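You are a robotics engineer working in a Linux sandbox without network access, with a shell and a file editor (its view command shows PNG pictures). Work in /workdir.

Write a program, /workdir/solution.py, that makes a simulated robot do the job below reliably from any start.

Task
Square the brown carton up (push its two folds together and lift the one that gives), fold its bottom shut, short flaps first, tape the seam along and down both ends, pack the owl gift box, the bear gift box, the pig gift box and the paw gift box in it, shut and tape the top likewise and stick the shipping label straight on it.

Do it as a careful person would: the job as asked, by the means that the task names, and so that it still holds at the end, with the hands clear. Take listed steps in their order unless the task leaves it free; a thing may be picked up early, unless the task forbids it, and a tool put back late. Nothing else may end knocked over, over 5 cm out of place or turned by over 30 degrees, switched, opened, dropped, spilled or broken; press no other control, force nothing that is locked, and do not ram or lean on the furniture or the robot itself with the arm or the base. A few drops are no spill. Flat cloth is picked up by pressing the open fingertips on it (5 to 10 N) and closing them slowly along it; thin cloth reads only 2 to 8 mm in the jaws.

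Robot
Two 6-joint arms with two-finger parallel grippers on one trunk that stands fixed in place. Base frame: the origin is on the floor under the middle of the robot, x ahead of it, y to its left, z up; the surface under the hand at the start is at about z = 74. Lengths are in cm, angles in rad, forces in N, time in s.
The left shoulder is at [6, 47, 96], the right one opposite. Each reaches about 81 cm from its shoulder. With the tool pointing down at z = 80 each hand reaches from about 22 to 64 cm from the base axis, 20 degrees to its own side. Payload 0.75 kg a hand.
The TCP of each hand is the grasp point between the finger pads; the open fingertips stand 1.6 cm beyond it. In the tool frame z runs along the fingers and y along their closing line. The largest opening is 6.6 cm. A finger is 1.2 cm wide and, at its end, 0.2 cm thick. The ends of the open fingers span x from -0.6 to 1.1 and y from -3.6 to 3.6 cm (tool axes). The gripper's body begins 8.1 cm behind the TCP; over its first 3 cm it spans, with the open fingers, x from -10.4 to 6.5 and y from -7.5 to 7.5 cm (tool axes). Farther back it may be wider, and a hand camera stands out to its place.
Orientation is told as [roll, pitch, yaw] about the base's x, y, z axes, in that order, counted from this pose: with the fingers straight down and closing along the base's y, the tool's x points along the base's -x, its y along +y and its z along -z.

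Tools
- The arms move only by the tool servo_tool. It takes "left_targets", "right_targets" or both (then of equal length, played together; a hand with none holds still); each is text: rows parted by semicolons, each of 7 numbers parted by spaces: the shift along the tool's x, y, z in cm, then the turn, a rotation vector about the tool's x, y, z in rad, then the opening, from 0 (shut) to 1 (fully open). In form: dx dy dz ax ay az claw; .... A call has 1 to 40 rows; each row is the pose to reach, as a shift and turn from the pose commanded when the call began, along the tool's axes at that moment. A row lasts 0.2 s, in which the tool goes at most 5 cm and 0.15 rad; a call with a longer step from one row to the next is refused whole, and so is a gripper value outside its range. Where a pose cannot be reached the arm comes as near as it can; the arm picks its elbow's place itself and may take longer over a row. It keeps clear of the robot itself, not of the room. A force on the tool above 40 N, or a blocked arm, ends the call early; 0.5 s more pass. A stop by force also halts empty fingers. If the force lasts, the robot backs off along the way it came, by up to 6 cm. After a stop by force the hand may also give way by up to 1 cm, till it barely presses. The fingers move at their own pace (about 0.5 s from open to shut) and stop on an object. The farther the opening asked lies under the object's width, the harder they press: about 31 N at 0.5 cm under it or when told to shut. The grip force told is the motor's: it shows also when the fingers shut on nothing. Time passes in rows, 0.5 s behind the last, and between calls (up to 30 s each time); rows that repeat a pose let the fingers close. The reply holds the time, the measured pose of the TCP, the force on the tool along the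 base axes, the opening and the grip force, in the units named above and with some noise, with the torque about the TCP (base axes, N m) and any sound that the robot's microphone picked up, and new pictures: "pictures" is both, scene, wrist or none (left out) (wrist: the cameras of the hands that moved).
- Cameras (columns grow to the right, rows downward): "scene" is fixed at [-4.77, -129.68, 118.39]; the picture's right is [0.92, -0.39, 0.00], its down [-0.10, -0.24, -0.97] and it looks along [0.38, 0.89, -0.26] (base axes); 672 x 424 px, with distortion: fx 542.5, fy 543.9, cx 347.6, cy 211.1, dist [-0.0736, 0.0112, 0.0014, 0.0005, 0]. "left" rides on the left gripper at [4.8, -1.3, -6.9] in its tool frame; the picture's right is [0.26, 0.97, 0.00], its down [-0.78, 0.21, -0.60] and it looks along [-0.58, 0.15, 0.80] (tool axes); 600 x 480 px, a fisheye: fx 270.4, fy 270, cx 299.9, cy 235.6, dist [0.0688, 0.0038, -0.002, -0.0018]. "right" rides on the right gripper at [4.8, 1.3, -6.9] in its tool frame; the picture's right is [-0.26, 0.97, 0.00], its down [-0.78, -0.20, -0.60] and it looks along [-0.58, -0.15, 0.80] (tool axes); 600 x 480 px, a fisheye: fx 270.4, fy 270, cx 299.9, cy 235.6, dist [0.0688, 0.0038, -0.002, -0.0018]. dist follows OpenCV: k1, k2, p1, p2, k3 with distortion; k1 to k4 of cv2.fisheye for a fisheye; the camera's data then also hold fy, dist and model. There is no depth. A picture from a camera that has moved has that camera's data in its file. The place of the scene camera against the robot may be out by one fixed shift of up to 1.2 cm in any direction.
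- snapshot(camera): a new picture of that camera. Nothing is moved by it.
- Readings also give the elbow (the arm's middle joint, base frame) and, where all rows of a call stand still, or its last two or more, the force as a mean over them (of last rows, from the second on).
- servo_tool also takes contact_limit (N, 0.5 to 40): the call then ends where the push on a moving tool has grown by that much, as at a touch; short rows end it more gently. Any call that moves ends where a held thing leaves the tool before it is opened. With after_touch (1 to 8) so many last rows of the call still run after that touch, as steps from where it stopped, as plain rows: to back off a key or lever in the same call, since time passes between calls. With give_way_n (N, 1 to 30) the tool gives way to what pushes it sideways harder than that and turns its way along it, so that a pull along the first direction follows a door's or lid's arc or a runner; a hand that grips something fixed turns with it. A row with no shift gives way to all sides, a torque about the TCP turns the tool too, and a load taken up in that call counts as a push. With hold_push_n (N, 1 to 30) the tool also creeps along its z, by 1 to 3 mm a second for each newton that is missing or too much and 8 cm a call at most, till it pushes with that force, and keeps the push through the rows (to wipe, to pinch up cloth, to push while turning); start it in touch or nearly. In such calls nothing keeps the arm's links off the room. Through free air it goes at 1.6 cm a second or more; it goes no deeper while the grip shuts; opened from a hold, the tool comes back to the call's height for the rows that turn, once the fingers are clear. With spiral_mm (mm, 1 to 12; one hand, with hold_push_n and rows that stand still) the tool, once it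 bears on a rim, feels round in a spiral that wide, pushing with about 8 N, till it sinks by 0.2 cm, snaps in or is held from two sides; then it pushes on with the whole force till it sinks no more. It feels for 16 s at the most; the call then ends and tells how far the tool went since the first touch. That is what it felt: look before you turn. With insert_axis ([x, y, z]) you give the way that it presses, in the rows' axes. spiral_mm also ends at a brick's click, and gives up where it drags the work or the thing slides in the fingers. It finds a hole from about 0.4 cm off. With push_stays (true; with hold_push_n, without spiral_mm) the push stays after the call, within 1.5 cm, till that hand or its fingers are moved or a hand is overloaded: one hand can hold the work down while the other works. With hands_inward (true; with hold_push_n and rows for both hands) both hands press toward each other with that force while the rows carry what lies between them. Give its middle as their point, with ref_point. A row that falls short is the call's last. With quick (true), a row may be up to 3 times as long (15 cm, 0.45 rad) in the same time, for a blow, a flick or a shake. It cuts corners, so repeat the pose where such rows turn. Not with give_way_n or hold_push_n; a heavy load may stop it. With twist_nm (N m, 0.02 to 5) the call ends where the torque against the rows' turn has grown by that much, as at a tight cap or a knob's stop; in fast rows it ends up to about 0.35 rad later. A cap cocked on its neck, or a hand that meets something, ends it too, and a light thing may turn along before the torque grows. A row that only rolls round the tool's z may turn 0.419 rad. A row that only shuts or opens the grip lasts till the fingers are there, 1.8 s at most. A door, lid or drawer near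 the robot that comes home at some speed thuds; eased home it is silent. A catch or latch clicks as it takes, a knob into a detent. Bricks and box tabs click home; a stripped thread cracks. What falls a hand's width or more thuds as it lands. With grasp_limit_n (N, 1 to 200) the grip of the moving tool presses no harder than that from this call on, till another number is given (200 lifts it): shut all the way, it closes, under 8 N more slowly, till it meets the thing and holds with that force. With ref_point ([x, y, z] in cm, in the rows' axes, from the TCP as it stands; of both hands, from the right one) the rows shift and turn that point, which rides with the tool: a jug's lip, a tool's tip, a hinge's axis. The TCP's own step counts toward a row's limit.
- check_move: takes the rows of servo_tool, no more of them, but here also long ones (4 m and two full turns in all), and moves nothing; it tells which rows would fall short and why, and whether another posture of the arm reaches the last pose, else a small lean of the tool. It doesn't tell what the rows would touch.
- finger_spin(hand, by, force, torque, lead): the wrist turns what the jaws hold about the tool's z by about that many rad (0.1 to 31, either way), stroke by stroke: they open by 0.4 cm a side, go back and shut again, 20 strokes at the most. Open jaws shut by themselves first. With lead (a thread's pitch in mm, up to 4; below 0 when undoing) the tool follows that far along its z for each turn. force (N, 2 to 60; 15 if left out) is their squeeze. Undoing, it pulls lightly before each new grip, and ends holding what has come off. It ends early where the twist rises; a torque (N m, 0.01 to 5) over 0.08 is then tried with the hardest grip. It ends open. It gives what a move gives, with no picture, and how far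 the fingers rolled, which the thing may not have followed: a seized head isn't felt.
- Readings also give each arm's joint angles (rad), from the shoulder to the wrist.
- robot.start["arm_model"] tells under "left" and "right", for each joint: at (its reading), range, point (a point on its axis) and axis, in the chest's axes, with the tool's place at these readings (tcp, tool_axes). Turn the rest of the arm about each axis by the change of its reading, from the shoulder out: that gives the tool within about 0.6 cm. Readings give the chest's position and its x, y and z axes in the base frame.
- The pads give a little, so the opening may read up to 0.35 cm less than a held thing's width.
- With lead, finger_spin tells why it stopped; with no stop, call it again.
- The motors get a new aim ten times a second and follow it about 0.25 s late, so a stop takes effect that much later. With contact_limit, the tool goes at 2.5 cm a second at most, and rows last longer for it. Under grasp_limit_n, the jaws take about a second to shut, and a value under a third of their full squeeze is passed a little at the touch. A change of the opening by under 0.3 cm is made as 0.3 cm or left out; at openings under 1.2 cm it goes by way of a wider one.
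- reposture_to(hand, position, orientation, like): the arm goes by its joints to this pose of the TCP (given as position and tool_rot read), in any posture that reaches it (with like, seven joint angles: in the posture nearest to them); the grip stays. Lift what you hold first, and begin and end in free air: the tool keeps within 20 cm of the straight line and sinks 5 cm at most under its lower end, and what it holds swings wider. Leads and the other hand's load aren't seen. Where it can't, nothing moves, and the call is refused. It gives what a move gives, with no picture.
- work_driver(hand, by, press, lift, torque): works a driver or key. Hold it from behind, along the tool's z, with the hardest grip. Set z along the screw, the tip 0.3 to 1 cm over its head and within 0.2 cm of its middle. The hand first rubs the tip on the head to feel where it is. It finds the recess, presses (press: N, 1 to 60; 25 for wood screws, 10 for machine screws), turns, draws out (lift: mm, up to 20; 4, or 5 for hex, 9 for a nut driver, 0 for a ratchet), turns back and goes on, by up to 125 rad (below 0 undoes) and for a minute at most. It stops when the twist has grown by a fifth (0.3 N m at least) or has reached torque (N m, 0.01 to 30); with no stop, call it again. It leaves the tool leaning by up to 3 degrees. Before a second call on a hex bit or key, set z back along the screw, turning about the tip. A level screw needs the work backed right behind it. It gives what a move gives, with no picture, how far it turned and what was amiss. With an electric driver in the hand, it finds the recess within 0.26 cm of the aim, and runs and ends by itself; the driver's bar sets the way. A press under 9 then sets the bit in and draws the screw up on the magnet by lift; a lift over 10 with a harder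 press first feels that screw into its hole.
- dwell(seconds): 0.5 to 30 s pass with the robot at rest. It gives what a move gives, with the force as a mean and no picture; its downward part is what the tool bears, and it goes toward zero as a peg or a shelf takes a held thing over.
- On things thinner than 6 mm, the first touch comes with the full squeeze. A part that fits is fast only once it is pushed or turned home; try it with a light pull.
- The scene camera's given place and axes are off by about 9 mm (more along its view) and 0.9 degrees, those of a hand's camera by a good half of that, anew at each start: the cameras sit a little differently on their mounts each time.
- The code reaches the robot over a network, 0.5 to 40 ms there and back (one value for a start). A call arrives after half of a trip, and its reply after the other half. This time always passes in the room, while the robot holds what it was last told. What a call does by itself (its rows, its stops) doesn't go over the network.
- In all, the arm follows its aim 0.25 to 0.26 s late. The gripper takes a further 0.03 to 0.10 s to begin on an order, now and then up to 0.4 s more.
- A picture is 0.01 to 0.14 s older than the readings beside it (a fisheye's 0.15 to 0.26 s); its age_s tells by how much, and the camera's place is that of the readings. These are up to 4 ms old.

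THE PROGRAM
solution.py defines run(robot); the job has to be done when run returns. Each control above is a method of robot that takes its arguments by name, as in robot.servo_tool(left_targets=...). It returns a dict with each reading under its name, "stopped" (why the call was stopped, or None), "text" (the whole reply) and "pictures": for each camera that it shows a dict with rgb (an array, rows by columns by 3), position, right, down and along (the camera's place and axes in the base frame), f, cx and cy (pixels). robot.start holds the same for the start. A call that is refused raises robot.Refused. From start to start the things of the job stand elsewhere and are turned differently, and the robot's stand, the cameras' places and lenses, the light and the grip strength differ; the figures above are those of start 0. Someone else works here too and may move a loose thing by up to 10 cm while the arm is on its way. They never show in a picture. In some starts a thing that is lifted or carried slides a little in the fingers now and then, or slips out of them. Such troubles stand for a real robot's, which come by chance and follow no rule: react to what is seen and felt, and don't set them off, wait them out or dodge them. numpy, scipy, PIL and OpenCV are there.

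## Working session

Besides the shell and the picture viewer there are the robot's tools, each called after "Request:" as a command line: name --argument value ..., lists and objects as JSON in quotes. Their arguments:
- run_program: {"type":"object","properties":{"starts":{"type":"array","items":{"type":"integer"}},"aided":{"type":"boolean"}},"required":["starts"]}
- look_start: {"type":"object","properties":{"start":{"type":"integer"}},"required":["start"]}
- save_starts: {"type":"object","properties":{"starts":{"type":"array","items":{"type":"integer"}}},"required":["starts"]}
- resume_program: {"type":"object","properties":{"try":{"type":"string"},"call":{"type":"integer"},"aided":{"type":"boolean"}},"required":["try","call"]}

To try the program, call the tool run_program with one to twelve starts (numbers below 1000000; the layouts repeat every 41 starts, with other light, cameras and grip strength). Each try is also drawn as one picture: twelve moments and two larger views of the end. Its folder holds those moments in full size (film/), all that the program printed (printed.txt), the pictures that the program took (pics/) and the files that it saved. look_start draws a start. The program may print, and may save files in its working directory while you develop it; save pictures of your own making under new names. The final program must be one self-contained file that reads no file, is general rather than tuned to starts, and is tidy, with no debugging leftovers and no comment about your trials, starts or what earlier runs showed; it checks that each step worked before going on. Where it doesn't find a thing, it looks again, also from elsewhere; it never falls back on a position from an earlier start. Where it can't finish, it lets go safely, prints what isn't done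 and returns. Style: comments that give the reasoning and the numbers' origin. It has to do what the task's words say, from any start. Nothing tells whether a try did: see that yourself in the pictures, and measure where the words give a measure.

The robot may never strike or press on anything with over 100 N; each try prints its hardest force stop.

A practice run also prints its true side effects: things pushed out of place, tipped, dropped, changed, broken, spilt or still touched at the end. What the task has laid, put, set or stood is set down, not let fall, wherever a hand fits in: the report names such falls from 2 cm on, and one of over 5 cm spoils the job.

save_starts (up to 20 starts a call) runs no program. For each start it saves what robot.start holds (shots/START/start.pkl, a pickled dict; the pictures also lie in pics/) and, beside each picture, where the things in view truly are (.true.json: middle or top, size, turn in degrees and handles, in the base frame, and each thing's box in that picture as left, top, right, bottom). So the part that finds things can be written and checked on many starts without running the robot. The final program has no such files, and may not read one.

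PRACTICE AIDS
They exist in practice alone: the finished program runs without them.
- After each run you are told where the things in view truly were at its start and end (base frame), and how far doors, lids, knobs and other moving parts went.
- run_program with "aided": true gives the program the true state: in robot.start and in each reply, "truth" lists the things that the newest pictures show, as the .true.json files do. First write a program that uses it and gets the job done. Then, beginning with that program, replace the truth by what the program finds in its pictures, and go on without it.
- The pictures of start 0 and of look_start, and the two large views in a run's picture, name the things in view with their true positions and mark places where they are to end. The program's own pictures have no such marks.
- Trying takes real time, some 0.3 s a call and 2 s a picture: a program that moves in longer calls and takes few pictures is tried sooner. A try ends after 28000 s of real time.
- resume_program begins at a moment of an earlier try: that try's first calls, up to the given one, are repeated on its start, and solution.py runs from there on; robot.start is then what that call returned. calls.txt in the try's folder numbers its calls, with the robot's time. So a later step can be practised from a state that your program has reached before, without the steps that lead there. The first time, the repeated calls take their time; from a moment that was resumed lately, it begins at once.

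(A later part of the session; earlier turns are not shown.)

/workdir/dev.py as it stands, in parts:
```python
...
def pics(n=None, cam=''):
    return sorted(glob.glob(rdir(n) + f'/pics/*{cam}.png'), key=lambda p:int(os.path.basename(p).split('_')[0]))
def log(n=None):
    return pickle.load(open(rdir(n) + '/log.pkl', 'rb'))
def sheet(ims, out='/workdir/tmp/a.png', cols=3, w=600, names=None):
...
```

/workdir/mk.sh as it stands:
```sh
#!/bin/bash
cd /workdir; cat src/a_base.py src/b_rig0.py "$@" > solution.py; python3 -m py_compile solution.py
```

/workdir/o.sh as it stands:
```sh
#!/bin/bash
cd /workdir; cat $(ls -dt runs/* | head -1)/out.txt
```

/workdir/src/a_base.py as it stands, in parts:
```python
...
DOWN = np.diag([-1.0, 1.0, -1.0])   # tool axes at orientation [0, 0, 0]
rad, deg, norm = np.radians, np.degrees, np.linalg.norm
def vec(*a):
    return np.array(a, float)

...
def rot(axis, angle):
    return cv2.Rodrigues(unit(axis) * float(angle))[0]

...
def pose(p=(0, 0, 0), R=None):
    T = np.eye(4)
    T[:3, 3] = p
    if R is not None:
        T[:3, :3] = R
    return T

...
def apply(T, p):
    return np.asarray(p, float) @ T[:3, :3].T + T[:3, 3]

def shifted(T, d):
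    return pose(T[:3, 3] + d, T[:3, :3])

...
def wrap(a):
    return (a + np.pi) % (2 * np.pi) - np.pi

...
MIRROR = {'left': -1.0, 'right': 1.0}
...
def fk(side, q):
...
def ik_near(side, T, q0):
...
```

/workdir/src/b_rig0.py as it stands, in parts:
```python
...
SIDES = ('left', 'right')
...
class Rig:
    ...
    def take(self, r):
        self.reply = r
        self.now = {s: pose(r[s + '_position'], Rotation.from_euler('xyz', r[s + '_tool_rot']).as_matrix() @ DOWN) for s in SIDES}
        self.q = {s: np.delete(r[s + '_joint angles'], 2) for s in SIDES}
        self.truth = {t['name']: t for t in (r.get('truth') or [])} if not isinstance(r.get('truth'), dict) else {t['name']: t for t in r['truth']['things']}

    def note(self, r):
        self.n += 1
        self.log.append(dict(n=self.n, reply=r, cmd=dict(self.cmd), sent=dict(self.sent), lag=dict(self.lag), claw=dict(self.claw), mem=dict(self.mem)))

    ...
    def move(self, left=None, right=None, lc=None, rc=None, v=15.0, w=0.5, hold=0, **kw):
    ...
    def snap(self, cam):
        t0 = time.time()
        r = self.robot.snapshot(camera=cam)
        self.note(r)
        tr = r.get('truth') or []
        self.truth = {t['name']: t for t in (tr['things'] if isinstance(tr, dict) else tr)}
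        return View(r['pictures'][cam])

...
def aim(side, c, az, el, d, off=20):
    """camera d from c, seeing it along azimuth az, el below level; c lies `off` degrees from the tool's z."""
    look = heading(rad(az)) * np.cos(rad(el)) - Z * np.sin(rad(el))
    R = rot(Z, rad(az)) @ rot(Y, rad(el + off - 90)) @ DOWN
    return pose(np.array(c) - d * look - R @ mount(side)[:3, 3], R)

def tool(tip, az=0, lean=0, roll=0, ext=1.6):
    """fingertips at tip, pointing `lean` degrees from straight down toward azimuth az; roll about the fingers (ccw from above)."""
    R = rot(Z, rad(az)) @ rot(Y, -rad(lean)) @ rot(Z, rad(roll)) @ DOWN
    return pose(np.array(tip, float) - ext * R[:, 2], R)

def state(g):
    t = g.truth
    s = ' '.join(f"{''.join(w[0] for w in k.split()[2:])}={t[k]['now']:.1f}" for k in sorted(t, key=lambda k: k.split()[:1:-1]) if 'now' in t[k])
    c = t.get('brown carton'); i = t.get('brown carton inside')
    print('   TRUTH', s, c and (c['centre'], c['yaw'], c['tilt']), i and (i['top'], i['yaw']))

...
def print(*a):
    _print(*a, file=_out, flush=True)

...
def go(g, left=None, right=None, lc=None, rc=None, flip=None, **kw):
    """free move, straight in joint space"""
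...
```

```bash
cd /workdir; ./o.sh; python3 dev.py scene 3 500
```

```text
restored /workdir/runs/022_start16/cmds.pkl 6
#2 t=50 r p=24.2 -7.4 99.2 e=-0.4 -0.0 0.5 er=1 F=-0 -1 1 w=4.65
#3 t=52 r p=25.1 -7.8 91.0 e=-0.0 -0.3 0.4 er=0 F=-0 -1 0 w=4.65
#4 t=54 r p=35.1 -10.4 90.9 e=0.0 -0.3 0.3 er=0 F=-1 -3 2 w=4.65
#5 t=56 r p=35.2 -10.3 90.9 e=0.1 -0.2 0.3 er=0 F=-0 -1 -0 w=0.29
#6 t=58 r p=35.2 -10.4 102.7 e=0.1 -0.3 0.1 er=1 F=0 0 -2 w=0.29
#7 t=63 r p=42.6 -9.3 102.1 e=-0.4 -0.3 0.1 er=1 F=-3 -4 -3 w=0.29
#8 t=65 r p=42.9 -9.1 93.4 e=-0.1 -0.1 0.4 er=1 F=2 2 10 w=0.29
#9 t=67 r p=42.8 -9.1 93.2 e=-0.2 -0.1 0.2 er=1 F=-1 1 1 w=2.59
#10 t=70 r p=40.2 -20.4 106.1 e=0.2 -0.4 0.1 er=1 F=3 2 1 w=2.59
   TRUTH bbf=-0.1 fbf=0.1 lbf=-0.1 rbf=0.0 btf=0.4 rtf=0.0 bw=93.6 lw=86.4 rw=86.4 ([26.7, -9.5, 87.1], -87.0, 90) ([34.8, -9.0, 91.6], -87.0)
#11 t=74 l p=34.7 5.7 105.0 e=-0.2 0.2 0.1 er=1 F=-2 2 -1 w=0.0
#11 t=74 r p=34.7 -24.8 105.2 e=-0.1 -0.4 0.3 er=1 F=2 2 1 w=0.0
#12 t=77 l p=35.6 -1.7 98.2 e=0.7 0.5 0.3 er=1 F=-3 7 1 w=0.0
#12 t=77 r p=35.2 -17.6 98.3 e=0.4 -0.9 0.4 er=1 F=-1 -4 2 w=0.0
   TRUTH bbf=-0.1 fbf=-0.1 lbf=43.5 rbf=39.1 btf=3.1 ltf=-0.1 rtf=0.0 bw=93.6 lw=86.4 rw=86.4 ([27.1, -9.4, 87.1], -87.0, 90) ([35.3, -8.9, 91.6], -87.0)
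#13 t=79 l p=35.2 -3.4 94.4 e=0.3 -0.0 1.0 er=1 F=1 -1 6 w=0.0
#13 t=79 r p=34.6 -15.4 94.2 e=-0.2 0.1 0.7 er=1 F=0 1 4 w=0.0
   TRUTH bbf=-1.5 fbf=-1.5 lbf=86.6 rbf=86.1 ftf=3.8 ltf=-0.1 rtf=0.0 bw=92.4 lw=87.6 rw=87.6 ([26.6, -9.5, 87.1], -87.0, 90) ([34.8, -9.1, 91.6], -87.0)
#14 t=82 l p=35.1 2.5 102.2 e=0.3 0.1 -0.0 er=1 F=3 -3 0 w=0.0
#14 t=82 r p=34.8 -21.7 102.6 e=-0.1 -0.5 0.3 er=0 F=1 -0 -1 w=0.0
   TRUTH bbf=-1.5 fbf=-1.5 lbf=43.0 rbf=42.1 btf=0.2 ltf=-0.1 rtf=0.0 bw=92.9 lw=87.1 rw=87.1 ([26.7, -9.4, 87.1], -87.0, 90) ([34.9, -9.0, 91.6], -87.0)
#15 t=86 l p=34.6 -2.1 91.0 e=-0.2 -0.5 0.7 er=1 F=1 -3 3 w=0.0
#15 t=86 r p=34.5 -16.8 91.1 e=-0.4 0.6 0.9 er=2 F=0 4 8 w=0.0
   TRUTH bbf=-1.3 fbf=-1.5 lbf=129.4 rbf=125.2 ftf=2.3 ltf=-0.1 rtf=0.0 bw=92.4 lw=87.6 rw=87.6 ([26.7, -9.5, 87.1], -87.0, 90) ([34.8, -9.1, 91.6], -87.0)
#16 t=90 l p=35.1 2.5 102.3 e=0.2 0.1 0.0 er=1 F=2 -4 -1 w=0.0
#16 t=90 r p=34.7 -21.8 102.6 e=-0.1 -0.5 0.3 er=0 F=1 1 -2 w=0.0
   TRUTH bbf=-1.4 fbf=-1.5 lbf=66.6 rbf=63.8 btf=1.0 ltf=-0.1 rtf=0.0 bw=92.4 lw=87.6 rw=87.6 ([26.9, -9.5, 87.1], -87.0, 90) ([35.0, -9.1, 91.6], -87.0)
```

View /workdir/tmp/a.png

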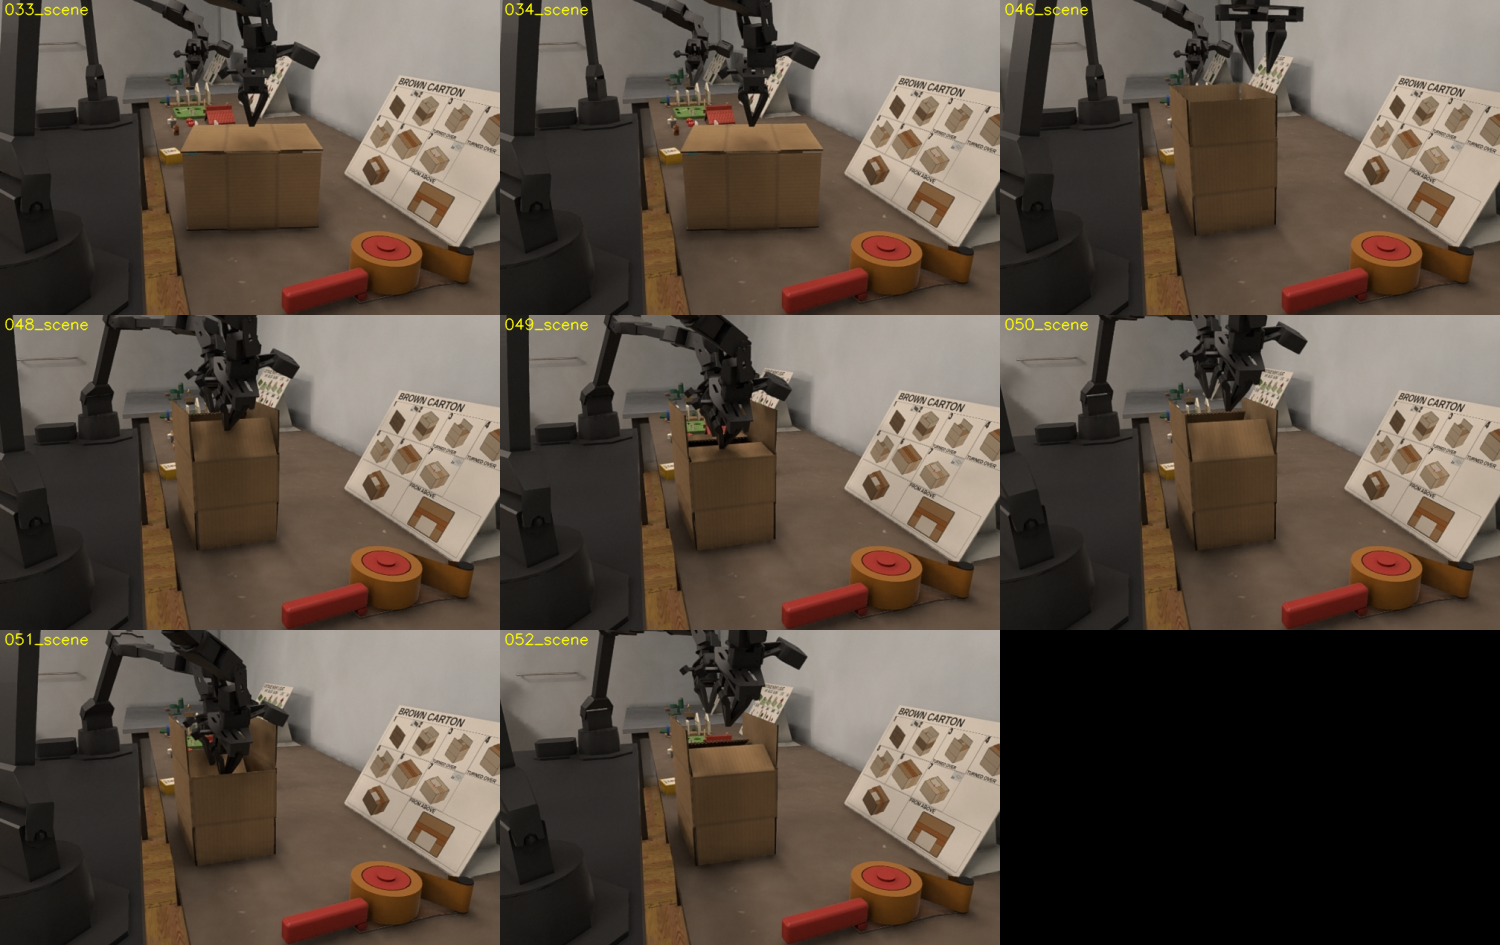

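```bash
cd /workdir; cat > exp/e20.py <<'E'
def main(g):
    H = g.mem['H']
    def P(s, th, r, lean=25):
        R0 = rot(Y, -rad(lean)) @ rot(Z, -MIRROR[s] * rad(90)) @ DOWN
        return H[s] @ pose(vec(r * np.sin(rad(th)), 0, r * np.cos(rad(th))) - 1.6 * R0[:, 2], R0)
    def both(*a, see=True, **k):
        g.move(left=[P('left', *x) for x in a], right=[P('right', *x) for x in a], pictures='scene' if see else None, **k)
        if see: state(g)
    dn = ((60, 6.5), (88, 5.8), (110, 5.2, 18), (130, 4.8, 14)); up = ((110, 5.2, 18), (88, 5.8), (50, 6.5))
    both((30, 7), *dn, v=5, see=False); both(*up, v=5)
    both(*dn, v=5, hold=40); both(*up, v=5)
    both(*dn, (150, 5, 5), (165, 5, 0), v=5); both((130, 4.8, 14), *up, v=5)
    both(*dn, (150, 5, 5), (165, 5, 0), v=5, see=False); both((130, 4.8, 14), *up, v=1)
    both(up[-1], hold=38)
E
./mk.sh exp/e20.py
```

```text
(no output)
```

Request:
resume_program --try "025_start16" --call 38 --aided true

```text
start 16: the program ran to its end; ended at 141 s after 11 calls; force stops 0; side effects: none; picture: runs/026_start16/film.png
truly, at the start (base frame, cm): brown carton middle [40.6, -7.4, 74.2], turned -103.0 degrees; owl gift box middle [35.8, 28.1, 76.1], turned -113.0 degrees; brown carton inside top [36.3, -6.4, 82.3], turned -103.0 degrees; bear gift box middle [26.8, 28.5, 75.6], turned -78.0 degrees; pig gift box middle [41.0, 12.7, 75.7], turned -110.0 degrees; paw gift box middle [31.7, 13.2, 75.4], turned -90.0 degrees; shipping label middle [48.9, 24.8, 81.5], turned -59.0 degrees; label feeder middle [51.1, 26.2, 77.7], turned -59.0 degrees; brown carton left bottom flap middle [32.8, -2.5, 74.8], turned to 0.0 degrees (shut 90.0, open 0.0); brown carton front bottom flap middle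 [31.7, -5.4, 74.2], turned to 0.0 degrees (shut 90.0, open 0.0); brown carton back bottom flap middle [28.1, -20.9, 75.1], turned to 0.0 degrees (shut 90.0, open 0.0); brown carton left wall middle [41.3, -4.5, 74.8], turned to 2.0 degrees (shut 90.0, open 0.0); brown carton right bottom flap middle [27.8, -23.9, 74.5], turned to -0.0 degrees (shut 90.0, open 0.0); brown carton back wall middle [37.0, -23.0, 75.1], turned to 178.0 degrees (shut 90.0, open 0.0); brown carton right wall middle [36.3, -26.0, 74.5], turned to 2.0 degrees (shut 90.0, open 0.0); brown carton left top flap middle [49.8, -6.5, 74.8], turned to 0.0 degrees (shut 90.0, open 0.0)
truly, at the end (base frame, cm): brown carton middle [26.8, -9.5, 87.1], turned -87.0 degrees; owl gift box middle [35.8, 28.1, 76.1], turned -113.0 degrees; brown carton inside top [35.0, -9.1, 91.6], turned -87.0 degrees; bear gift box middle [26.8, 28.5, 75.6], turned -78.0 degrees; pig gift box middle [41.6, 13.6, 75.7], turned -102.0 degrees; paw gift box middle [31.7, 13.2, 75.4], turned -90.0 degrees; shipping label middle [48.0, 25.6, 81.5], turned -65.0 degrees; brown carton left bottom flap middle [34.5, -2.3, 91.9], turned to 89.3 degrees (shut 90.0, open 0.0); brown carton right bottom flap middle [35.4, -16.5, 92.0], turned to 88.1 degrees (shut 90.0, open 0.0); brown carton left wall middle [34.4, 1.8, 87.1], turned to 88.2 degrees (shut 90.0, open 0.0); brown carton back bottom flap middle [43.1, -9.2, 96.3], turned to 0.7 degrees (shut 90.0, open 0.0); brown carton right wall middle [35.5, -20.5, 87.1], turned to 88.2 degrees (shut 90.0, open 0.0); brown carton front bottom flap middle [26.7, -9.5, 96.3], turned to -1.5 degrees (shut 90.0, open 0.0); brown carton back wall middle [43.2, -9.2, 87.1], turned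 to 91.8 degrees (shut 90.0, open 0.0); brown carton left top flap middle [34.4, 1.8, 78.4], turned to -0.1 degrees (shut 90.0, open 0.0); brown carton right top flap middle [35.5, -20.5, 78.4], turned to 0.0 degrees (shut 90.0, open 0.0)
truly, parts that move: brown carton left bottom flap turns from 90 (shut) to 0 (open) degrees: 0 at the start, -0.1 to 157.6 on the way, 89.3 at the end; brown carton front bottom flap turns from 90 (shut) to 0 (open) degrees: 0 at the start, -1.5 to 0.1 on the way, -1.5 at the end; brown carton back bottom flap turns from 90 (shut) to 0 (open) degrees: 0 at the start, -1.5 to 0.7 on the way, 0.7 at the end; brown carton left wall turns from 90 (shut) to 0 (open) degrees: 2 at the start, 2 to 88.2 on the way, 88.2 at the end; brown carton right bottom flap turns from 90 (shut) to 0 (open) degrees: -0 at the start, -0 to 156.6 on the way, 88.1 at the end; brown carton back wall turns from 90 (shut) to 0 (open) degrees: 178 at the start, 91.8 to 178 on the way, 91.8 at the end; brown carton right wall turns from 90 (shut) to 0 (open) degrees: 2 at the start, 2 to 88.2 on the way, 88.2 at the end; brown carton left top flap turns from 90 (shut) to 0 (open) degrees: 0 at the start, -0.1 to 0 on the way, -0.1 at the end
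```

```bash
cd /workdir; ./o.sh; cat runs/022*/out.txt; tail -3 runs/025*/calls.txt | cut -c1-200
```

```text
restored /workdir/runs/025_start16/cmds.pkl 16
#1 t=94 l p=34.6 -1.9 91.1 e=-0.2 -0.4 0.8 er=1 F=-1 -2 2 w=0.0
#1 t=94 r p=34.4 -16.7 91.2 e=-0.4 0.6 1.0 er=2 F=-1 2 8 w=0.0
#2 t=96 l p=35.1 -2.4 97.1 e=0.2 0.2 -0.3 er=1 F=-0 -1 -2 w=0.0
#2 t=96 r p=34.9 -16.7 97.6 e=0.0 -0.4 0.2 er=1 F=-1 -0 -2 w=0.0
   TRUTH bbf=-1.3 fbf=-1.5 lbf=69.7 rbf=66.6 btf=1.5 ltf=-0.1 rtf=0.0 bw=92.4 lw=87.6 rw=87.6 ([26.9, -9.5, 87.1], -87.0, 90) ([35.1, -9.1, 91.6], -87.0)
#3 t=105 l p=34.6 -2.0 91.1 e=-0.3 -0.4 0.8 er=1 F=0 -1 1 w=0.0
#3 t=105 r p=34.6 -16.9 91.1 e=-0.3 0.5 0.9 er=2 F=0 3 7 w=0.0
#4 t=108 l p=34.6 -2.0 91.1 e=-0.3 -0.4 0.8 er=1 F=-1 -1 2 w=0.0
#4 t=108 r p=34.6 -16.9 91.1 e=-0.3 0.5 0.9 er=2 F=0 2 7 w=0.0
   TRUTH bbf=-1.2 fbf=-1.5 lbf=129.0 rbf=126.0 ftf=0.8 ltf=-0.1 rtf=0.0 bw=92.3 lw=87.7 rw=87.7 ([26.9, -9.5, 87.1], -87.0, 90) ([35.0, -9.1, 91.6], -87.0)
#5 t=110 l p=35.1 -2.4 97.1 e=0.2 0.2 -0.3 er=2 F=1 -1 -2 w=0.0
#5 t=110 r p=34.8 -16.6 97.6 e=-0.1 -0.3 0.2 er=1 F=0 0 -1 w=0.0
   TRUTH bbf=-1.3 fbf=-1.5 lbf=77.1 rbf=75.7 btf=1.3 ltf=-0.1 rtf=0.0 bw=92.4 lw=87.6 rw=87.6 ([26.9, -9.5, 87.1], -87.0, 90) ([35.1, -9.1, 91.6], -87.0)
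#6 t=114 l p=34.9 -0.3 90.0 e=0.0 -0.8 1.4 er=2 F=2 -5 6 w=0.0
#6 t=114 r p=35.1 -18.4 90.2 e=0.2 0.9 1.6 er=3 F=-3 2 13 w=0.0
   TRUTH bbf=-1.0 fbf=-1.5 lbf=157.0 rbf=156.6 btf=1.9 ltf=-0.1 rtf=0.0 bw=93.1 lw=86.9 rw=86.9 ([27.0, -9.3, 87.1], -87.0, 90) ([35.1, -8.9, 91.6], -87.0)
#7 t=117 l p=35.0 -2.4 97.1 e=0.2 0.2 -0.3 er=2 F=0 -2 -2 w=0.0
#7 t=117 r p=34.8 -16.7 97.6 e=-0.1 -0.4 0.2 er=0 F=1 0 -2 w=0.0
   TRUTH bbf=-0.7 fbf=-1.5 lbf=84.8 rbf=83.5 btf=0.7 ltf=-0.1 rtf=0.0 bw=92.4 lw=87.6 rw=87.6 ([26.8, -9.3, 87.1], -87.0, 90) ([34.9, -9.0, 91.6], -87.0)
#8 t=121 l p=34.8 -0.4 90.0 e=-0.1 -0.8 1.4 er=1 F=1 -4 6 w=0.0
#8 t=121 r p=35.0 -18.5 90.1 e=0.1 0.8 1.6 er=3 F=-3 2 14 w=0.0
#9 t=129 l p=35.1 -3.0 94.2 e=0.2 0.2 -0.3 er=2 F=-1 -2 -2 w=0.0
#9 t=129 r p=34.9 -16.1 94.8 e=0.0 -0.4 0.2 er=0 F=1 1 -2 w=0.0
#10 t=133 l p=35.1 -2.4 97.2 e=0.3 0.2 -0.2 er=1 F=1 -2 -1 w=0.0
#10 t=133 r p=34.8 -16.6 97.7 e=-0.0 -0.3 0.2 er=0 F=0 0 -2 w=0.0
   TRUTH bbf=0.7 fbf=-1.5 lbf=89.3 rbf=88.1 btf=0.8 ltf=-0.1 rtf=0.0 bw=91.8 lw=88.2 rw=88.2 ([26.8, -9.5, 87.1], -87.0, 90) ([35.0, -9.1, 91.6], -87.0)
#11 t=141 l p=35.1 -2.4 97.2 e=0.3 0.2 -0.2 er=1 F=0 -0 -1 w=0.0
#11 t=141 r p=34.8 -16.6 97.7 e=-0.0 -0.3 0.2 er=0 F=1 1 -1 w=0.0
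   TRUTH bbf=0.7 fbf=-1.5 lbf=89.3 rbf=88.1 btf=0.8 ltf=-0.1 rtf=0.0 bw=91.8 lw=88.2 rw=88.2 ([26.8, -9.5, 87.1], -87.0, 90) ([35.0, -9.1, 91.6], -87.0)
restored /workdir/runs/018_start16/cmds.pkl 4
#1 t=34 l p=35.2 28.9 97.9 e=-0.3 0.2 0.5 er=1 F=2 -1 -1 w=0.0
   TRUTH bbf=0.1 fbf=0.1 lbf=-0.1 rbf=-0.0 btf=0.1 ftf=0.0 rtf=-0.0 bw=61.4 lw=118.6 rw=118.6 ([41.7, -8.3, 74.2], -103.0, 0) ([37.3, -7.4, 82.3], -103.0)
#2 t=38 r p=44.1 -4.8 87.5 e=1.6 0.1 5.0 er=5 F=-10 -15 33 w=0.0
   TRUTH bbf=0.1 fbf=0.1 lbf=-0.1 rbf=-0.0 btf=0.1 ftf=0.0 rtf=-0.0 bw=45.0 lw=135.0 rw=135.0 ([44.7, -5.0, 74.2], -101.0, 0) ([40.3, -4.1, 82.3], -101.0)
#3 t=40 r p=41.6 -8.1 88.0 e=-0.2 -0.3 -0.1 er=1 F=3 4 -0 w=0.0
   TRUTH bbf=0.1 fbf=0.1 lbf=-0.1 rbf=-0.0 btf=0.1 ftf=0.3 rtf=-0.0 bw=47.2 lw=132.8 rw=132.8 ([42.1, -7.9, 74.2], -103.0, 0) ([37.8, -6.9, 82.4], -103.0)
#4 t=41 r p=40.6 -12.8 91.3 e=-0.1 -0.3 -0.1 er=1 F=2 3 -0 w=0.0
   TRUTH bbf=0.1 fbf=0.1 rbf=0.0 btf=0.1 ftf=0.5 ltf=-0.1 rtf=0.0 bw=67.2 lw=112.8 rw=112.8 ([41.3, -10.4, 74.2], -104.0, 0) ([37.0, -9.3, 82.3], -104.0)
#5 t=43 r p=39.5 -18.2 92.8 e=-0.1 -0.3 0.2 er=1 F=3 2 0 w=0.0
   TRUTH bbf=0.1 fbf=0.1 lbf=-0.1 rbf=0.0 btf=0.1 ftf=0.5 ltf=-0.1 rtf=0.0 bw=92.2 lw=87.8 rw=87.8 ([41.3, -10.4, 74.2], -104.0, 0) ([37.0, -9.3, 82.3], -104.0)
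#6 t=45 r p=39.2 -19.6 96.3 e=-0.1 -0.2 0.1 er=1 F=1 0 -2 w=0.0
   TRUTH bbf=0.1 fbf=0.1 rbf=0.0 btf=0.1 ftf=0.5 ltf=-0.1 rtf=0.0 bw=93.3 lw=86.7 rw=86.7 ([41.3, -10.4, 74.2], -104.0, 0) ([37.0, -9.3, 82.3], -104.0)
36 81.7 s servo_tool
37 85.7 s servo_tool
38 89.8 s servo_tool
```

```bash
cd /workdir
ls runs/00[3-5]*/pics/*.png | tr '\n' ' '; cat exp/e1.py | head -40
```

```text
runs/003_start0/pics/000_left.png runs/003_start0/pics/000_right.png runs/003_start0/pics/000_scene.png runs/003_start0/pics/002_right.png runs/003_start0/pics/004_right.png runs/003_start0/pics/007_right.png runs/003_start0/pics/009_right.png runs/003_start0/pics/012_right.png runs/003_start0/pics/018_right.png runs/003_start0/pics/018_scene.png runs/004_start0/pics/000_left.png runs/004_start0/pics/000_right.png runs/004_start0/pics/000_scene.png runs/004_start0/pics/002_right.png runs/004_start0/pics/005_right.png runs/004_start0/pics/007_right.png runs/004_start0/pics/009_right.png runs/004_start0/pics/013_right.png runs/004_start0/pics/016_right.png runs/004_start0/pics/018_left.png runs/004_start0/pics/018_right.png runs/004_start0/pics/018_scene.png runs/004_start0/pics/019_left.png runs/004_start0/pics/019_right.png runs/004_start0/pics/019_scene.png runs/005_start0/pics/000_left.png runs/005_start0/pics/000_right.png runs/005_start0/pics/000_scene.png runs/005_start0/pics/004_scene.png runs/005_start0/pics/005_scene.png runs/005_start0/pics/006_scene.png runs/005_start0/pics/007_scene.png runs/005_start0/pics/008_scene.png runs/005_start0/pics/009_scene.png def main(g):
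    import os
    print(os.getcwd(), os.listdir('.'))
    print([a for a in dir(g.robot) if not a.startswith('_')])
    # look at the tape gun from above and from around
    c = vec(42, -66, 77)
    for az, el, d in [(-30, 90, 25), (-30, 90, 16), (-90, 55, 20), (20, 50, 20), (-140, 55, 22)]:
        look = heading(rad(az)) * np.cos(rad(el)) - Z * np.sin(rad(el))
        T = pose(R=axes(look, x=-heading(rad(az)) - Z * 0.01))
        T[:3, 3] = c - d * look - T[:3, :3] @ vec(4.8, 1.3, -6.9)
        print(az, el, ik('right', T))
        g.move(right=T)
        g.snap('right')
        print(g.truth.get('red tape gun'))
    print(g.log[-1]['reply'].keys())
    print(g.log[-1]['reply']['text'])
    print(g.log[-2]['reply']['text'])
    print(g.robot.check_move(right_targets='0 0 0 0 0 0 1; 0 0 -90 0 0 0 1'))
    g.move(right=pose([40, -56, 85], DOWN), rc=0)
    g.move(right=pose([40, -56, 72], DOWN), contact_limit=5)
    print(g.reply['text'])
    g.move(right=g.cmd['right'], hold=2)
    g.move(right=pose([40, -56, 85], DOWN), pictures='both')
```

```bash
cd /workdir; python3 -c "
from dev import *
fs=[f for f in pics(3,'right')+pics(4,'right') if '000_' not in f][:9]
sheet([fs[i] for i in (1,2,3,4,6,7)],cols=3,w=520)"
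```

```text
(no output)
```

View /workdir/tmp/a.png

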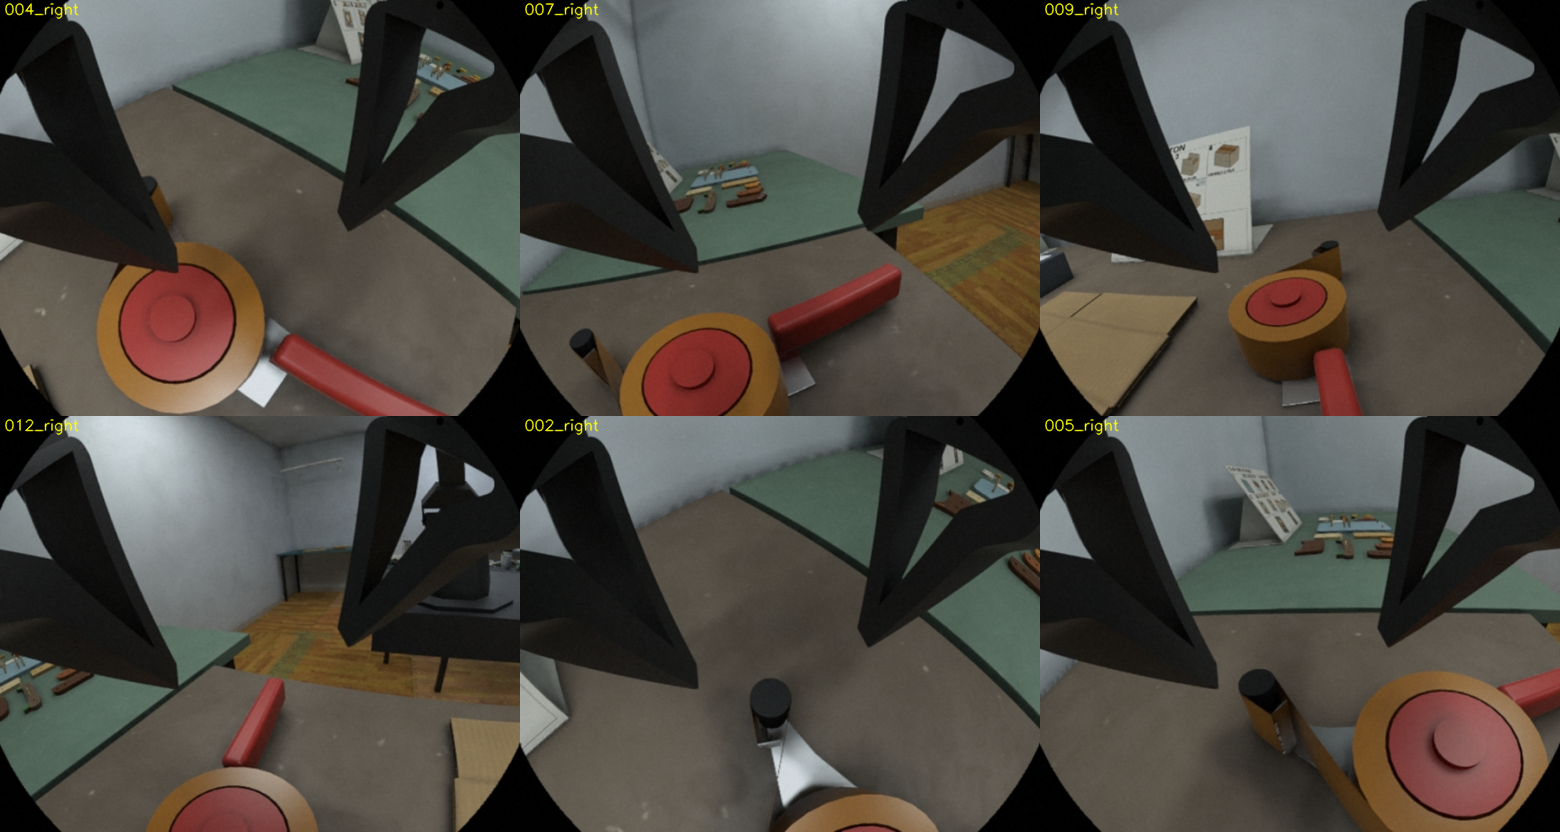

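```bash
cd /workdir; cat >> src/b_rig0.py <<'E'

def dwell(g, s):
    r = g.robot.dwell(seconds=s); g.take(r); g.note(r)

def upright(g, az):
    """true frame of the upright carton on the table: x along the seam (nearest to az)"""
    i = g.truth['brown carton inside']; a = rad(i['yaw'])
    a = rad(az) + wrap(2 * (a - rad(az))) / 2
    c = [np.mean([g.truth[f'brown carton {s} wall']['centre'] for s in SIDES], 0)] if all(f'brown carton {s} wall' in g.truth for s in SIDES) else [i['top']]
    return pose([*c[0][:2], 74], rot(Z, a))
E
cat > exp/e21.py <<'E'
def main(g):
    go(g, left=tool([28, 16, 106], -50, 20))
    g.snap('scene'); K = upright(g, 90)
    G = lambda K, z: K @ pose([0, 8.2, z], rot(Z, -rad(0)) @ DOWN)
    go(g, right=G(K, 31), rc=0.6)
    g.move(right=G(K, 21.5), v=8); g.move(rc=0, hold=3)
    K2 = pose([37, -11, 74], rot(Z, rad(145)))
    g.move(right=[G(K, 23.5), G(K2, 23.5), G(K2, 21.5)], v=8); g.move(rc=0.5, hold=3); g.move(right=G(K2, 31), pictures='scene'); state(g)
    K = upright(g, 145); g.mem['K'] = K
    H = {'right': K @ pose([0, 8.2, 18.1], rot(Z, -rad(90))), 'left': K @ pose([0, -8.2, 18.1], rot(Z, rad(90)))}
    def P(s, th, r, lean=30):
        R0 = rot(Y, -rad(lean)) @ DOWN
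        return H[s] @ pose(vec(r * np.sin(rad(th)), 0, r * np.cos(rad(th))) - 1.6 * R0[:, 2], R0)
    def both(*a, **k):
        g.move(left=[P('left', *x) for x in a], right=[P('right', *x) for x in a], pictures='scene', **k); state(g)
    go(g, left=P('left', -15, 12, 45), right=P('right', -15, 12, 45), lc=0, rc=0)
    both((-15, 6.5, 45), (0, 6.5, 45), (20, 6.5, 45), (45, 6.2, 45), v=5)
    both((65, 5.8, 45), (90, 5.2, 45), v=5)
    dwell(g, 30)
    both((65, 5.8, 45), (30, 7, 45), (0, 11, 45), v=5)
    g.move(right=shifted(g.cmd['right'], [0, -5, 5]))
    go(g, right=aim('right', [46, -44, 77], 6, 85, 30, 30), rc=1)
    g.snap('right'); print(g.truth.get('red tape gun'))
E
./mk.sh exp/e21.py; python3 dry.py 26 11
```

```text
dry end 8 calls 157 sTraceback (most recent call last):
  File "/workdir/dry.py", line 68, in <module>
    try: run(f)
         ~~~^^^
  File "<string>", line 309, in run
  File "<string>", line 406, in main
  File "<string>", line 357, in go
AssertionError: ('no ik', 'left', None)
```

```bash
cd /workdir; sed -i "s/    K = upright(g, 145); g.mem\['K'\] = K/    K = upright(g, 145)\n    if gap(K, K2)[1] > 0.4: K = K2\n    g.mem['K'] = K/" exp/e21.py; ./mk.sh exp/e21.py; python3 dry.py 26 11
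```

```text
dry end 8 calls 157 sTraceback (most recent call last):
  File "/workdir/dry.py", line 68, in <module>
    try: run(f)
         ~~~^^^
  File "<string>", line 309, in run
  File "<string>", line 408, in main
  File "<string>", line 357, in go
AssertionError: ('no ik', 'left', None)
```

```bash
cd /workdir; python3 - <<'E'
s=open('exp/e21.py').read()
s=s.replace("""        R0 = rot(Y, -rad(lean)) @ DOWN
        return H[s] @ pose(vec(r * np.sin(rad(th)), 0, r * np.cos(rad(th))) - 1.6 * R0[:, 2], R0)""","""        return tool(apply(H[s], [r * np.sin(rad(th)), 0, r * np.cos(rad(th))]), -85 if s == 'left' else 55, lean)""")
open('exp/e21.py','w').write(s)
E
./mk.sh exp/e21.py; python3 dry.py 26 11
```

```text
dry end 16 calls 174 s
```

Request:
resume_program --try "026_start16" --call 48 --aided true

```text
start 16: the program ran to its end; ended at 197 s after 16 calls; force stops 0; side effects: none; picture: runs/027_start16/film.png
truly, at the start (base frame, cm): brown carton middle [40.6, -7.4, 74.2], turned -103.0 degrees; owl gift box middle [35.8, 28.1, 76.1], turned -113.0 degrees; brown carton inside top [36.3, -6.4, 82.3], turned -103.0 degrees; bear gift box middle [26.8, 28.5, 75.6], turned -78.0 degrees; pig gift box middle [41.0, 12.7, 75.7], turned -110.0 degrees; paw gift box middle [31.7, 13.2, 75.4], turned -90.0 degrees; shipping label middle [48.9, 24.8, 81.5], turned -59.0 degrees; label feeder middle [51.1, 26.2, 77.7], turned -59.0 degrees; brown carton left bottom flap middle [32.8, -2.5, 74.8], turned to 0.0 degrees (shut 90.0, open 0.0); brown carton front bottom flap middle [31.7, -5.4, 74.2], turned to 0.0 degrees (shut 90.0, open 0.0); brown carton back bottom flap middle [28.1, -20.9, 75.1], turned to 0.0 degrees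 (shut 90.0, open 0.0); brown carton left wall middle [41.3, -4.5, 74.8], turned to 2.0 degrees (shut 90.0, open 0.0); brown carton right bottom flap middle [27.8, -23.9, 74.5], turned to -0.0 degrees (shut 90.0, open 0.0); brown carton back wall middle [37.0, -23.0, 75.1], turned to 178.0 degrees (shut 90.0, open 0.0); brown carton right wall middle [36.3, -26.0, 74.5], turned to 2.0 degrees (shut 90.0, open 0.0); brown carton left top flap middle [49.8, -6.5, 74.8], turned to 0.0 degrees (shut 90.0, open 0.0)
truly, at the end (base frame, cm): brown carton middle [31.1, -17.8, 87.1], turned -37.0 degrees; owl gift box middle [35.8, 28.1, 76.1], turned -113.0 degrees; brown carton inside top [36.0, -11.2, 91.6], turned -37.0 degrees; bear gift box middle [26.8, 28.5, 75.6], turned -78.0 degrees; pig gift box middle [41.6, 13.6, 75.7], turned -102.0 degrees; paw gift box middle [31.7, 13.2, 75.4], turned -90.0 degrees; shipping label middle [48.0, 25.6, 81.5], turned -65.0 degrees; brown carton back bottom flap middle [38.6, -7.1, 94.6], turned to 53.3 degrees (shut 90.0, open 0.0); brown carton back wall middle [40.6, -4.5, 87.1], turned to 88.5 degrees (shut 90.0, open 0.0); brown carton left bottom flap middle [30.2, -6.7, 91.9], turned to 89.2 degrees (shut 90.0, open 0.0); brown carton right bottom flap middle [41.4, -15.5, 91.9], turned to 88.5 degrees (shut 90.0, open 0.0); brown carton front bottom flap middle [33.0, -15.2, 94.6], turned to 53.3 degrees (shut 90.0, open 0.0); brown carton left wall middle [26.9, -4.4, 87.1], turned to 91.5 degrees (shut 90.0, open 0.0); brown carton right wall middle [44.7, -17.8, 87.1], turned to 91.5 degrees (shut 90.0, open 0.0); red tape gun middle [50.6, -44.0, 76.9], turned 6.0 degrees; brown carton back top flap middle [40.6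, -4.4, 78.0], turned to -1.3 degrees (shut 90.0, open 0.0)
truly, parts that move: brown carton left bottom flap turns from 90 (shut) to 0 (open) degrees: 0 at the start, 0 to 157.6 on the way, 89.2 at the end; brown carton front bottom flap turns from 90 (shut) to 0 (open) degrees: 0 at the start, -1.5 to 90.3 on the way, 53.3 at the end; brown carton back bottom flap turns from 90 (shut) to 0 (open) degrees: 0 at the start, -1.4 to 90.3 on the way, 53.3 at the end; brown carton left wall turns from 90 (shut) to 0 (open) degrees: 2 at the start, 2 to 91.5 on the way, 91.5 at the end; brown carton right bottom flap turns from 90 (shut) to 0 (open) degrees: -0 at the start, -0 to 156.6 on the way, 88.5 at the end; brown carton back wall turns from 90 (shut) to 0 (open) degrees: 178 at the start, 88.5 to 178 on the way, 88.5 at the end; brown carton right wall turns from 90 (shut) to 0 (open) degrees: 2 at the start, 2 to 91.5 on the way, 91.5 at the end; brown carton left top flap turns from 90 (shut) to 0 (open) degrees: 0 at the start, -0.1 to 0 on the way, -0.1 at the end
```

```bash
cd /workdir; ./o.sh; python3 dev.py all 3 500 '-5:'
```

```text
restored /workdir/runs/026_start16/cmds.pkl 10
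#1 t=135 l p=27.7 16.6 108.1 e=0.1 0.2 0.6 er=0 F=1 -2 1 w=0.0
#3 t=139 r p=26.6 -10.1 105.3 e=-0.2 -0.3 0.3 er=0 F=-2 -3 -2 w=4.0
#4 t=141 r p=26.6 -10.1 95.8 e=-0.2 -0.3 0.3 er=1 F=1 -1 1 w=4.0
#5 t=143 r p=26.6 -10.1 95.7 e=-0.2 -0.3 0.2 er=0 F=-1 -1 2 w=0.25
#6 t=146 r p=32.5 -18.2 95.9 e=0.2 -0.5 0.4 er=0 F=0 -0 2 w=0.23
#7 t=148 r p=32.5 -18.2 95.8 e=0.2 -0.5 0.3 er=1 F=-0 -0 1 w=3.34
#8 t=149 r p=32.5 -18.2 105.3 e=0.2 -0.5 0.3 er=0 F=1 0 -1 w=3.34
   TRUTH bbf=0.7 fbf=0.9 lbf=89.2 rbf=88.0 ftf=1.1 rtf=0.0 bw=92.4 lw=87.6 rw=87.6 ([31.7, -18.0, 87.1], -33.0, 90) ([36.1, -11.1, 91.6], -33.0)
#9 t=153 l p=42.9 -0.5 105.0 e=0.4 0.2 0.1 er=1 F=-3 2 -2 w=0.0
#9 t=153 r p=29.5 -22.1 105.2 e=-0.1 -0.4 0.4 er=1 F=1 2 1 w=0.0
#10 t=156 l p=42.5 -4.2 98.3 e=4.2 2.7 0.7 er=5 F=1 10 4 w=0.0
#10 t=156 r p=33.5 -15.8 97.9 e=-0.1 -0.4 0.3 er=0 F=-4 -7 3 w=0.0
   TRUTH bbf=15.7 fbf=37.1 lbf=89.2 rbf=88.0 btf=-0.2 ftf=1.8 bw=92.4 lw=87.6 rw=87.6 ([32.0, -16.7, 87.1], -38.0, 90) ([37.0, -10.2, 91.6], -38.0)
#11 t=158 l p=40.5 -6.7 95.2 e=2.6 0.9 1.9 er=3 F=3 -0 9 w=0.0
#11 t=158 r p=34.3 -14.8 94.5 e=0.2 -0.1 1.2 er=2 F=1 0 9 w=0.0
   TRUTH bbf=84.7 fbf=90.3 lbf=90.0 rbf=90.0 btf=-3.9 ftf=6.9 bw=91.2 lw=88.8 rw=88.8 ([31.5, -17.3, 87.1], -38.0, 90) ([36.5, -10.9, 91.6], -38.0)
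#13 t=192 l p=41.2 -3.1 103.7 e=0.4 0.2 -0.5 er=1 F=-1 -0 -1 w=0.0
#13 t=192 r p=31.1 -19.5 104.7 e=-0.2 -0.5 0.4 er=0 F=0 0 -1 w=0.0
   TRUTH bbf=53.3 fbf=53.3 lbf=89.2 rbf=88.5 btf=-1.3 ftf=1.6 bw=88.5 lw=91.5 rw=91.5 ([31.1, -17.8, 87.1], -37.0, 90) ([36.0, -11.2, 91.6], -37.0)
#14 t=193 r p=31.0 -24.5 109.5 e=-0.3 -0.5 0.3 er=1 F=0 1 -2 w=0.0
#15 t=197 r p=45.0 -45.8 98.5 e=0.0 -0.3 -0.1 er=1 F=-4 0 -1 w=6.59
{'name': 'red tape gun', 'centre': [50.6, -44.0, 76.9], 'size': [30.7, 12.5, 5.8], 'yaw': 6.0, 'tilt': 0, 'foot_top_z': [74.0, 79.8], 'handles': [[41.5, -46.7, 76.9]]}
```

View /workdir/tmp/a.png

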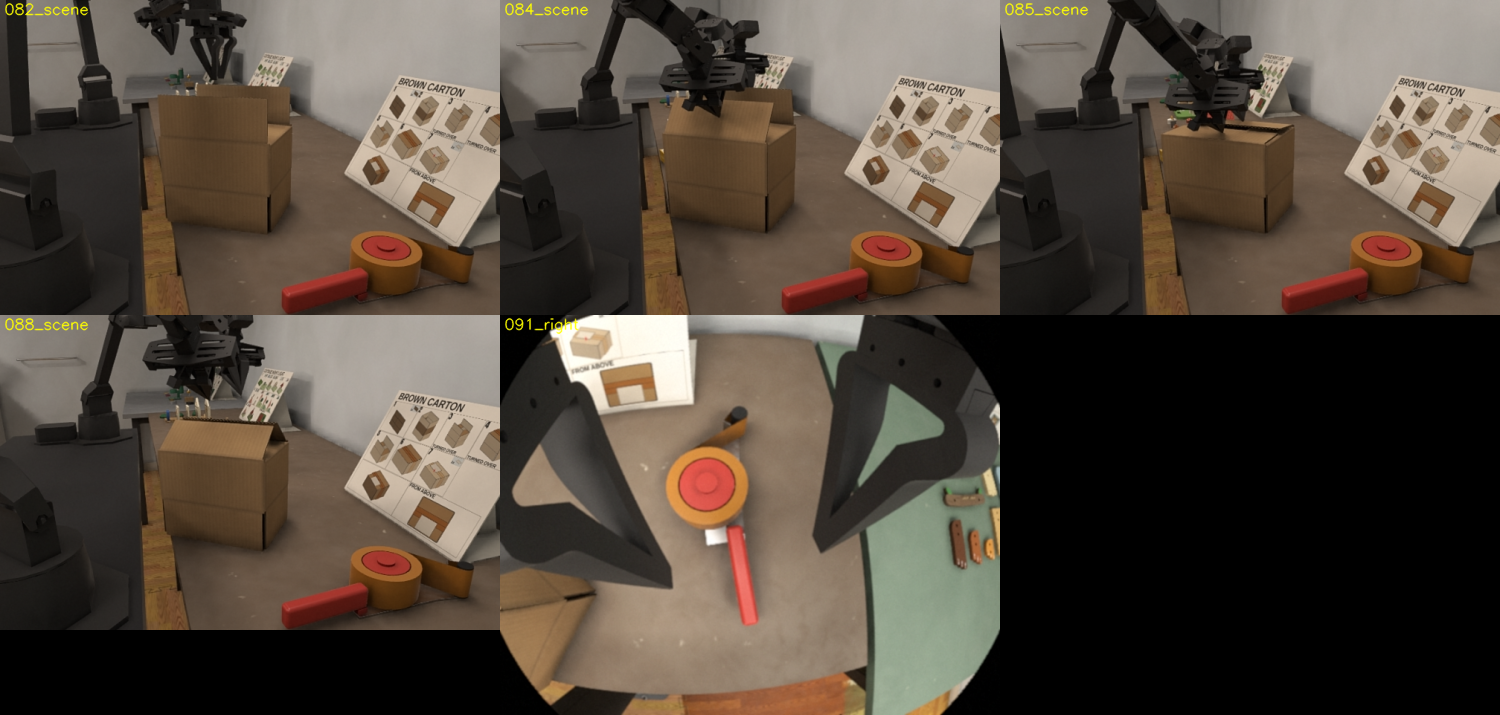

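```bash
cd /workdir; cat >> src/a_base.py <<'E'

def jacobian(side, q):
    """columns: the TCP's shift (cm) and turn for each joint's radian"""
    T = fk(side, q)[0]
    cols = []
    for d in 1e-4 * np.eye(6):
        U = fk(side, q + d)[0]
        W = U[:3, :3] @ T[:3, :3].T
        cols.append([*(U[:3, 3] - T[:3, 3]), W[2, 1], W[0, 2], W[1, 0]])
    return np.array(cols).T / 1e-4
E
cat > tmp/t.py <<'E'
import sys; sys.path.insert(0,'/workdir')
from dev import *
D=[];TT=[];L=[]
for n in range(17,28):
    try: lg=log(n)
    except Exception as e: continue
    for e in lg:
        r=e['reply']
        if 'left_position' not in r or 'sent' not in e or r.get('stopped'): continue
        for s in ('left','right'):
            q=np.delete(r[s+'_joint angles'],2); qs=ik_near(s,e['sent'][s],q)
            T=pose(r[s + '_position'], Rotation.from_euler('xyz', r[s + '_tool_rot']).as_matrix() @ DOWN); q=ik_near(s,T,q)
            J=jacobian(s,q); tau=J.T@np.r_[np.array(r[s+'_wrist_force'])/100,r[s+'_wrist_torque']]
            D.append(q-qs);TT.append(tau);L.append(e['lag'][s])
D=np.array(D);TT=np.array(TT);L=np.array(L)
for j in range(6):
    f=least_squares(lambda p:(TT[:,j]*p[0]+p[1]-D[:,j])*300,[0.01,0],loss='cauchy')
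    print(j,'kp %.1f off %.4f res %.4f range %.3f'%(1/f.x[0],f.x[1],np.median(np.abs(f.fun))/300,np.abs(D[:,j]).max()), 'free lag +',np.median(D[L[:,j]>.9,j]).round(4),'-',np.median(D[L[:,j]<-.9,j]).round(4))
E
python3 tmp/t.py
```

```text
0 kp 75.7 off -0.0048 res 0.0043 range 0.098 free lag + -0.0084 - -0.0051
1 kp 159.1 off 0.0009 res 0.0064 range 0.093 free lag + -0.0204 - 0.0029
2 kp 124.2 off 0.0032 res 0.0075 range 0.061 free lag + -0.0086 - 0.0128
3 kp 66.3 off 0.0049 res 0.0046 range 0.041 free lag + 0.0001 - 0.0059
4 kp -343.8 off 0.0152 res 0.0051 range 0.036 free lag + 0.0166 - 0.0117
5 kp 13.9 off 0.0019 res 0.0129 range 0.052 free lag + -0.0053 - 0.015
```

```bash
cd /workdir; cat >> tmp/t.py <<'E'
for j in range(6):
    k=np.argsort(-np.abs(D[:,j]-np.median(D[:,j])))[:40:4]
    print(j,' '.join('%.3f:%.2f'%(D[i,j],TT[i,j]) for i in k))
    k=np.argsort(-np.abs(TT[:,j]))[:12:2]
    print('  ',' '.join('%.3f:%.2f'%(D[i,j],TT[i,j]) for i in k))
E
python3 tmp/t.py | tail -12
```

```text
0 -0.098:-7.07 -0.071:-5.15 -0.054:-3.23 -0.044:-2.38 -0.042:-1.65 -0.039:-2.18 -0.028:-0.92 -0.024:-1.36 -0.024:-0.32 0.009:0.93
   -0.098:-7.07 -0.071:-5.15 -0.080:-4.24 -0.071:-3.95 -0.059:-3.42 -0.054:-3.23
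1 -0.093:-17.39 -0.037:-6.32 0.034:0.95 0.032:1.09 0.031:1.10 0.030:0.12 -0.026:-3.60 -0.024:-0.45 -0.023:0.13 -0.023:-2.93
   -0.093:-17.39 -0.030:-9.77 -0.030:-6.46 -0.039:-6.16 -0.012:-5.59 -0.033:-5.51
2 0.061:1.53 0.028:2.85 -0.030:-2.39 0.023:0.22 0.021:2.26 -0.026:-0.66 -0.025:-5.61 0.018:0.49 -0.023:-3.42 0.017:1.19
   -0.038:-11.34 -0.025:-5.61 -0.006:-4.35 -0.031:-4.23 0.023:4.16 -0.017:-3.84
3 0.041:0.18 -0.025:-1.84 -0.023:0.26 -0.020:0.25 -0.020:0.34 -0.017:-0.45 -0.015:-0.22 0.025:-0.09 -0.014:-0.65 -0.012:-0.50
   -0.023:-1.85 -0.017:-1.45 -0.013:-1.19 -0.008:-1.11 -0.018:-0.83 0.000:-0.78
4 -0.023:0.79 -0.011:-0.53 -0.009:0.52 -0.008:-0.01 -0.006:-0.92 -0.005:-0.16 -0.004:-0.98 -0.003:0.22 -0.001:-1.18 -0.001:0.51
   0.010:-2.37 0.010:-1.99 0.011:1.87 0.016:1.74 0.007:-1.54 0.015:-1.46
5 -0.052:-0.01 -0.036:-0.01 -0.025:0.02 -0.024:0.01 -0.023:0.05 -0.021:-0.02 -0.020:0.05 0.025:-0.01 0.024:-0.02 0.023:0.02
   0.022:0.38 -0.043:-0.31 0.003:-0.18 -0.008:-0.15 -0.005:-0.12 0.008:0.11
```

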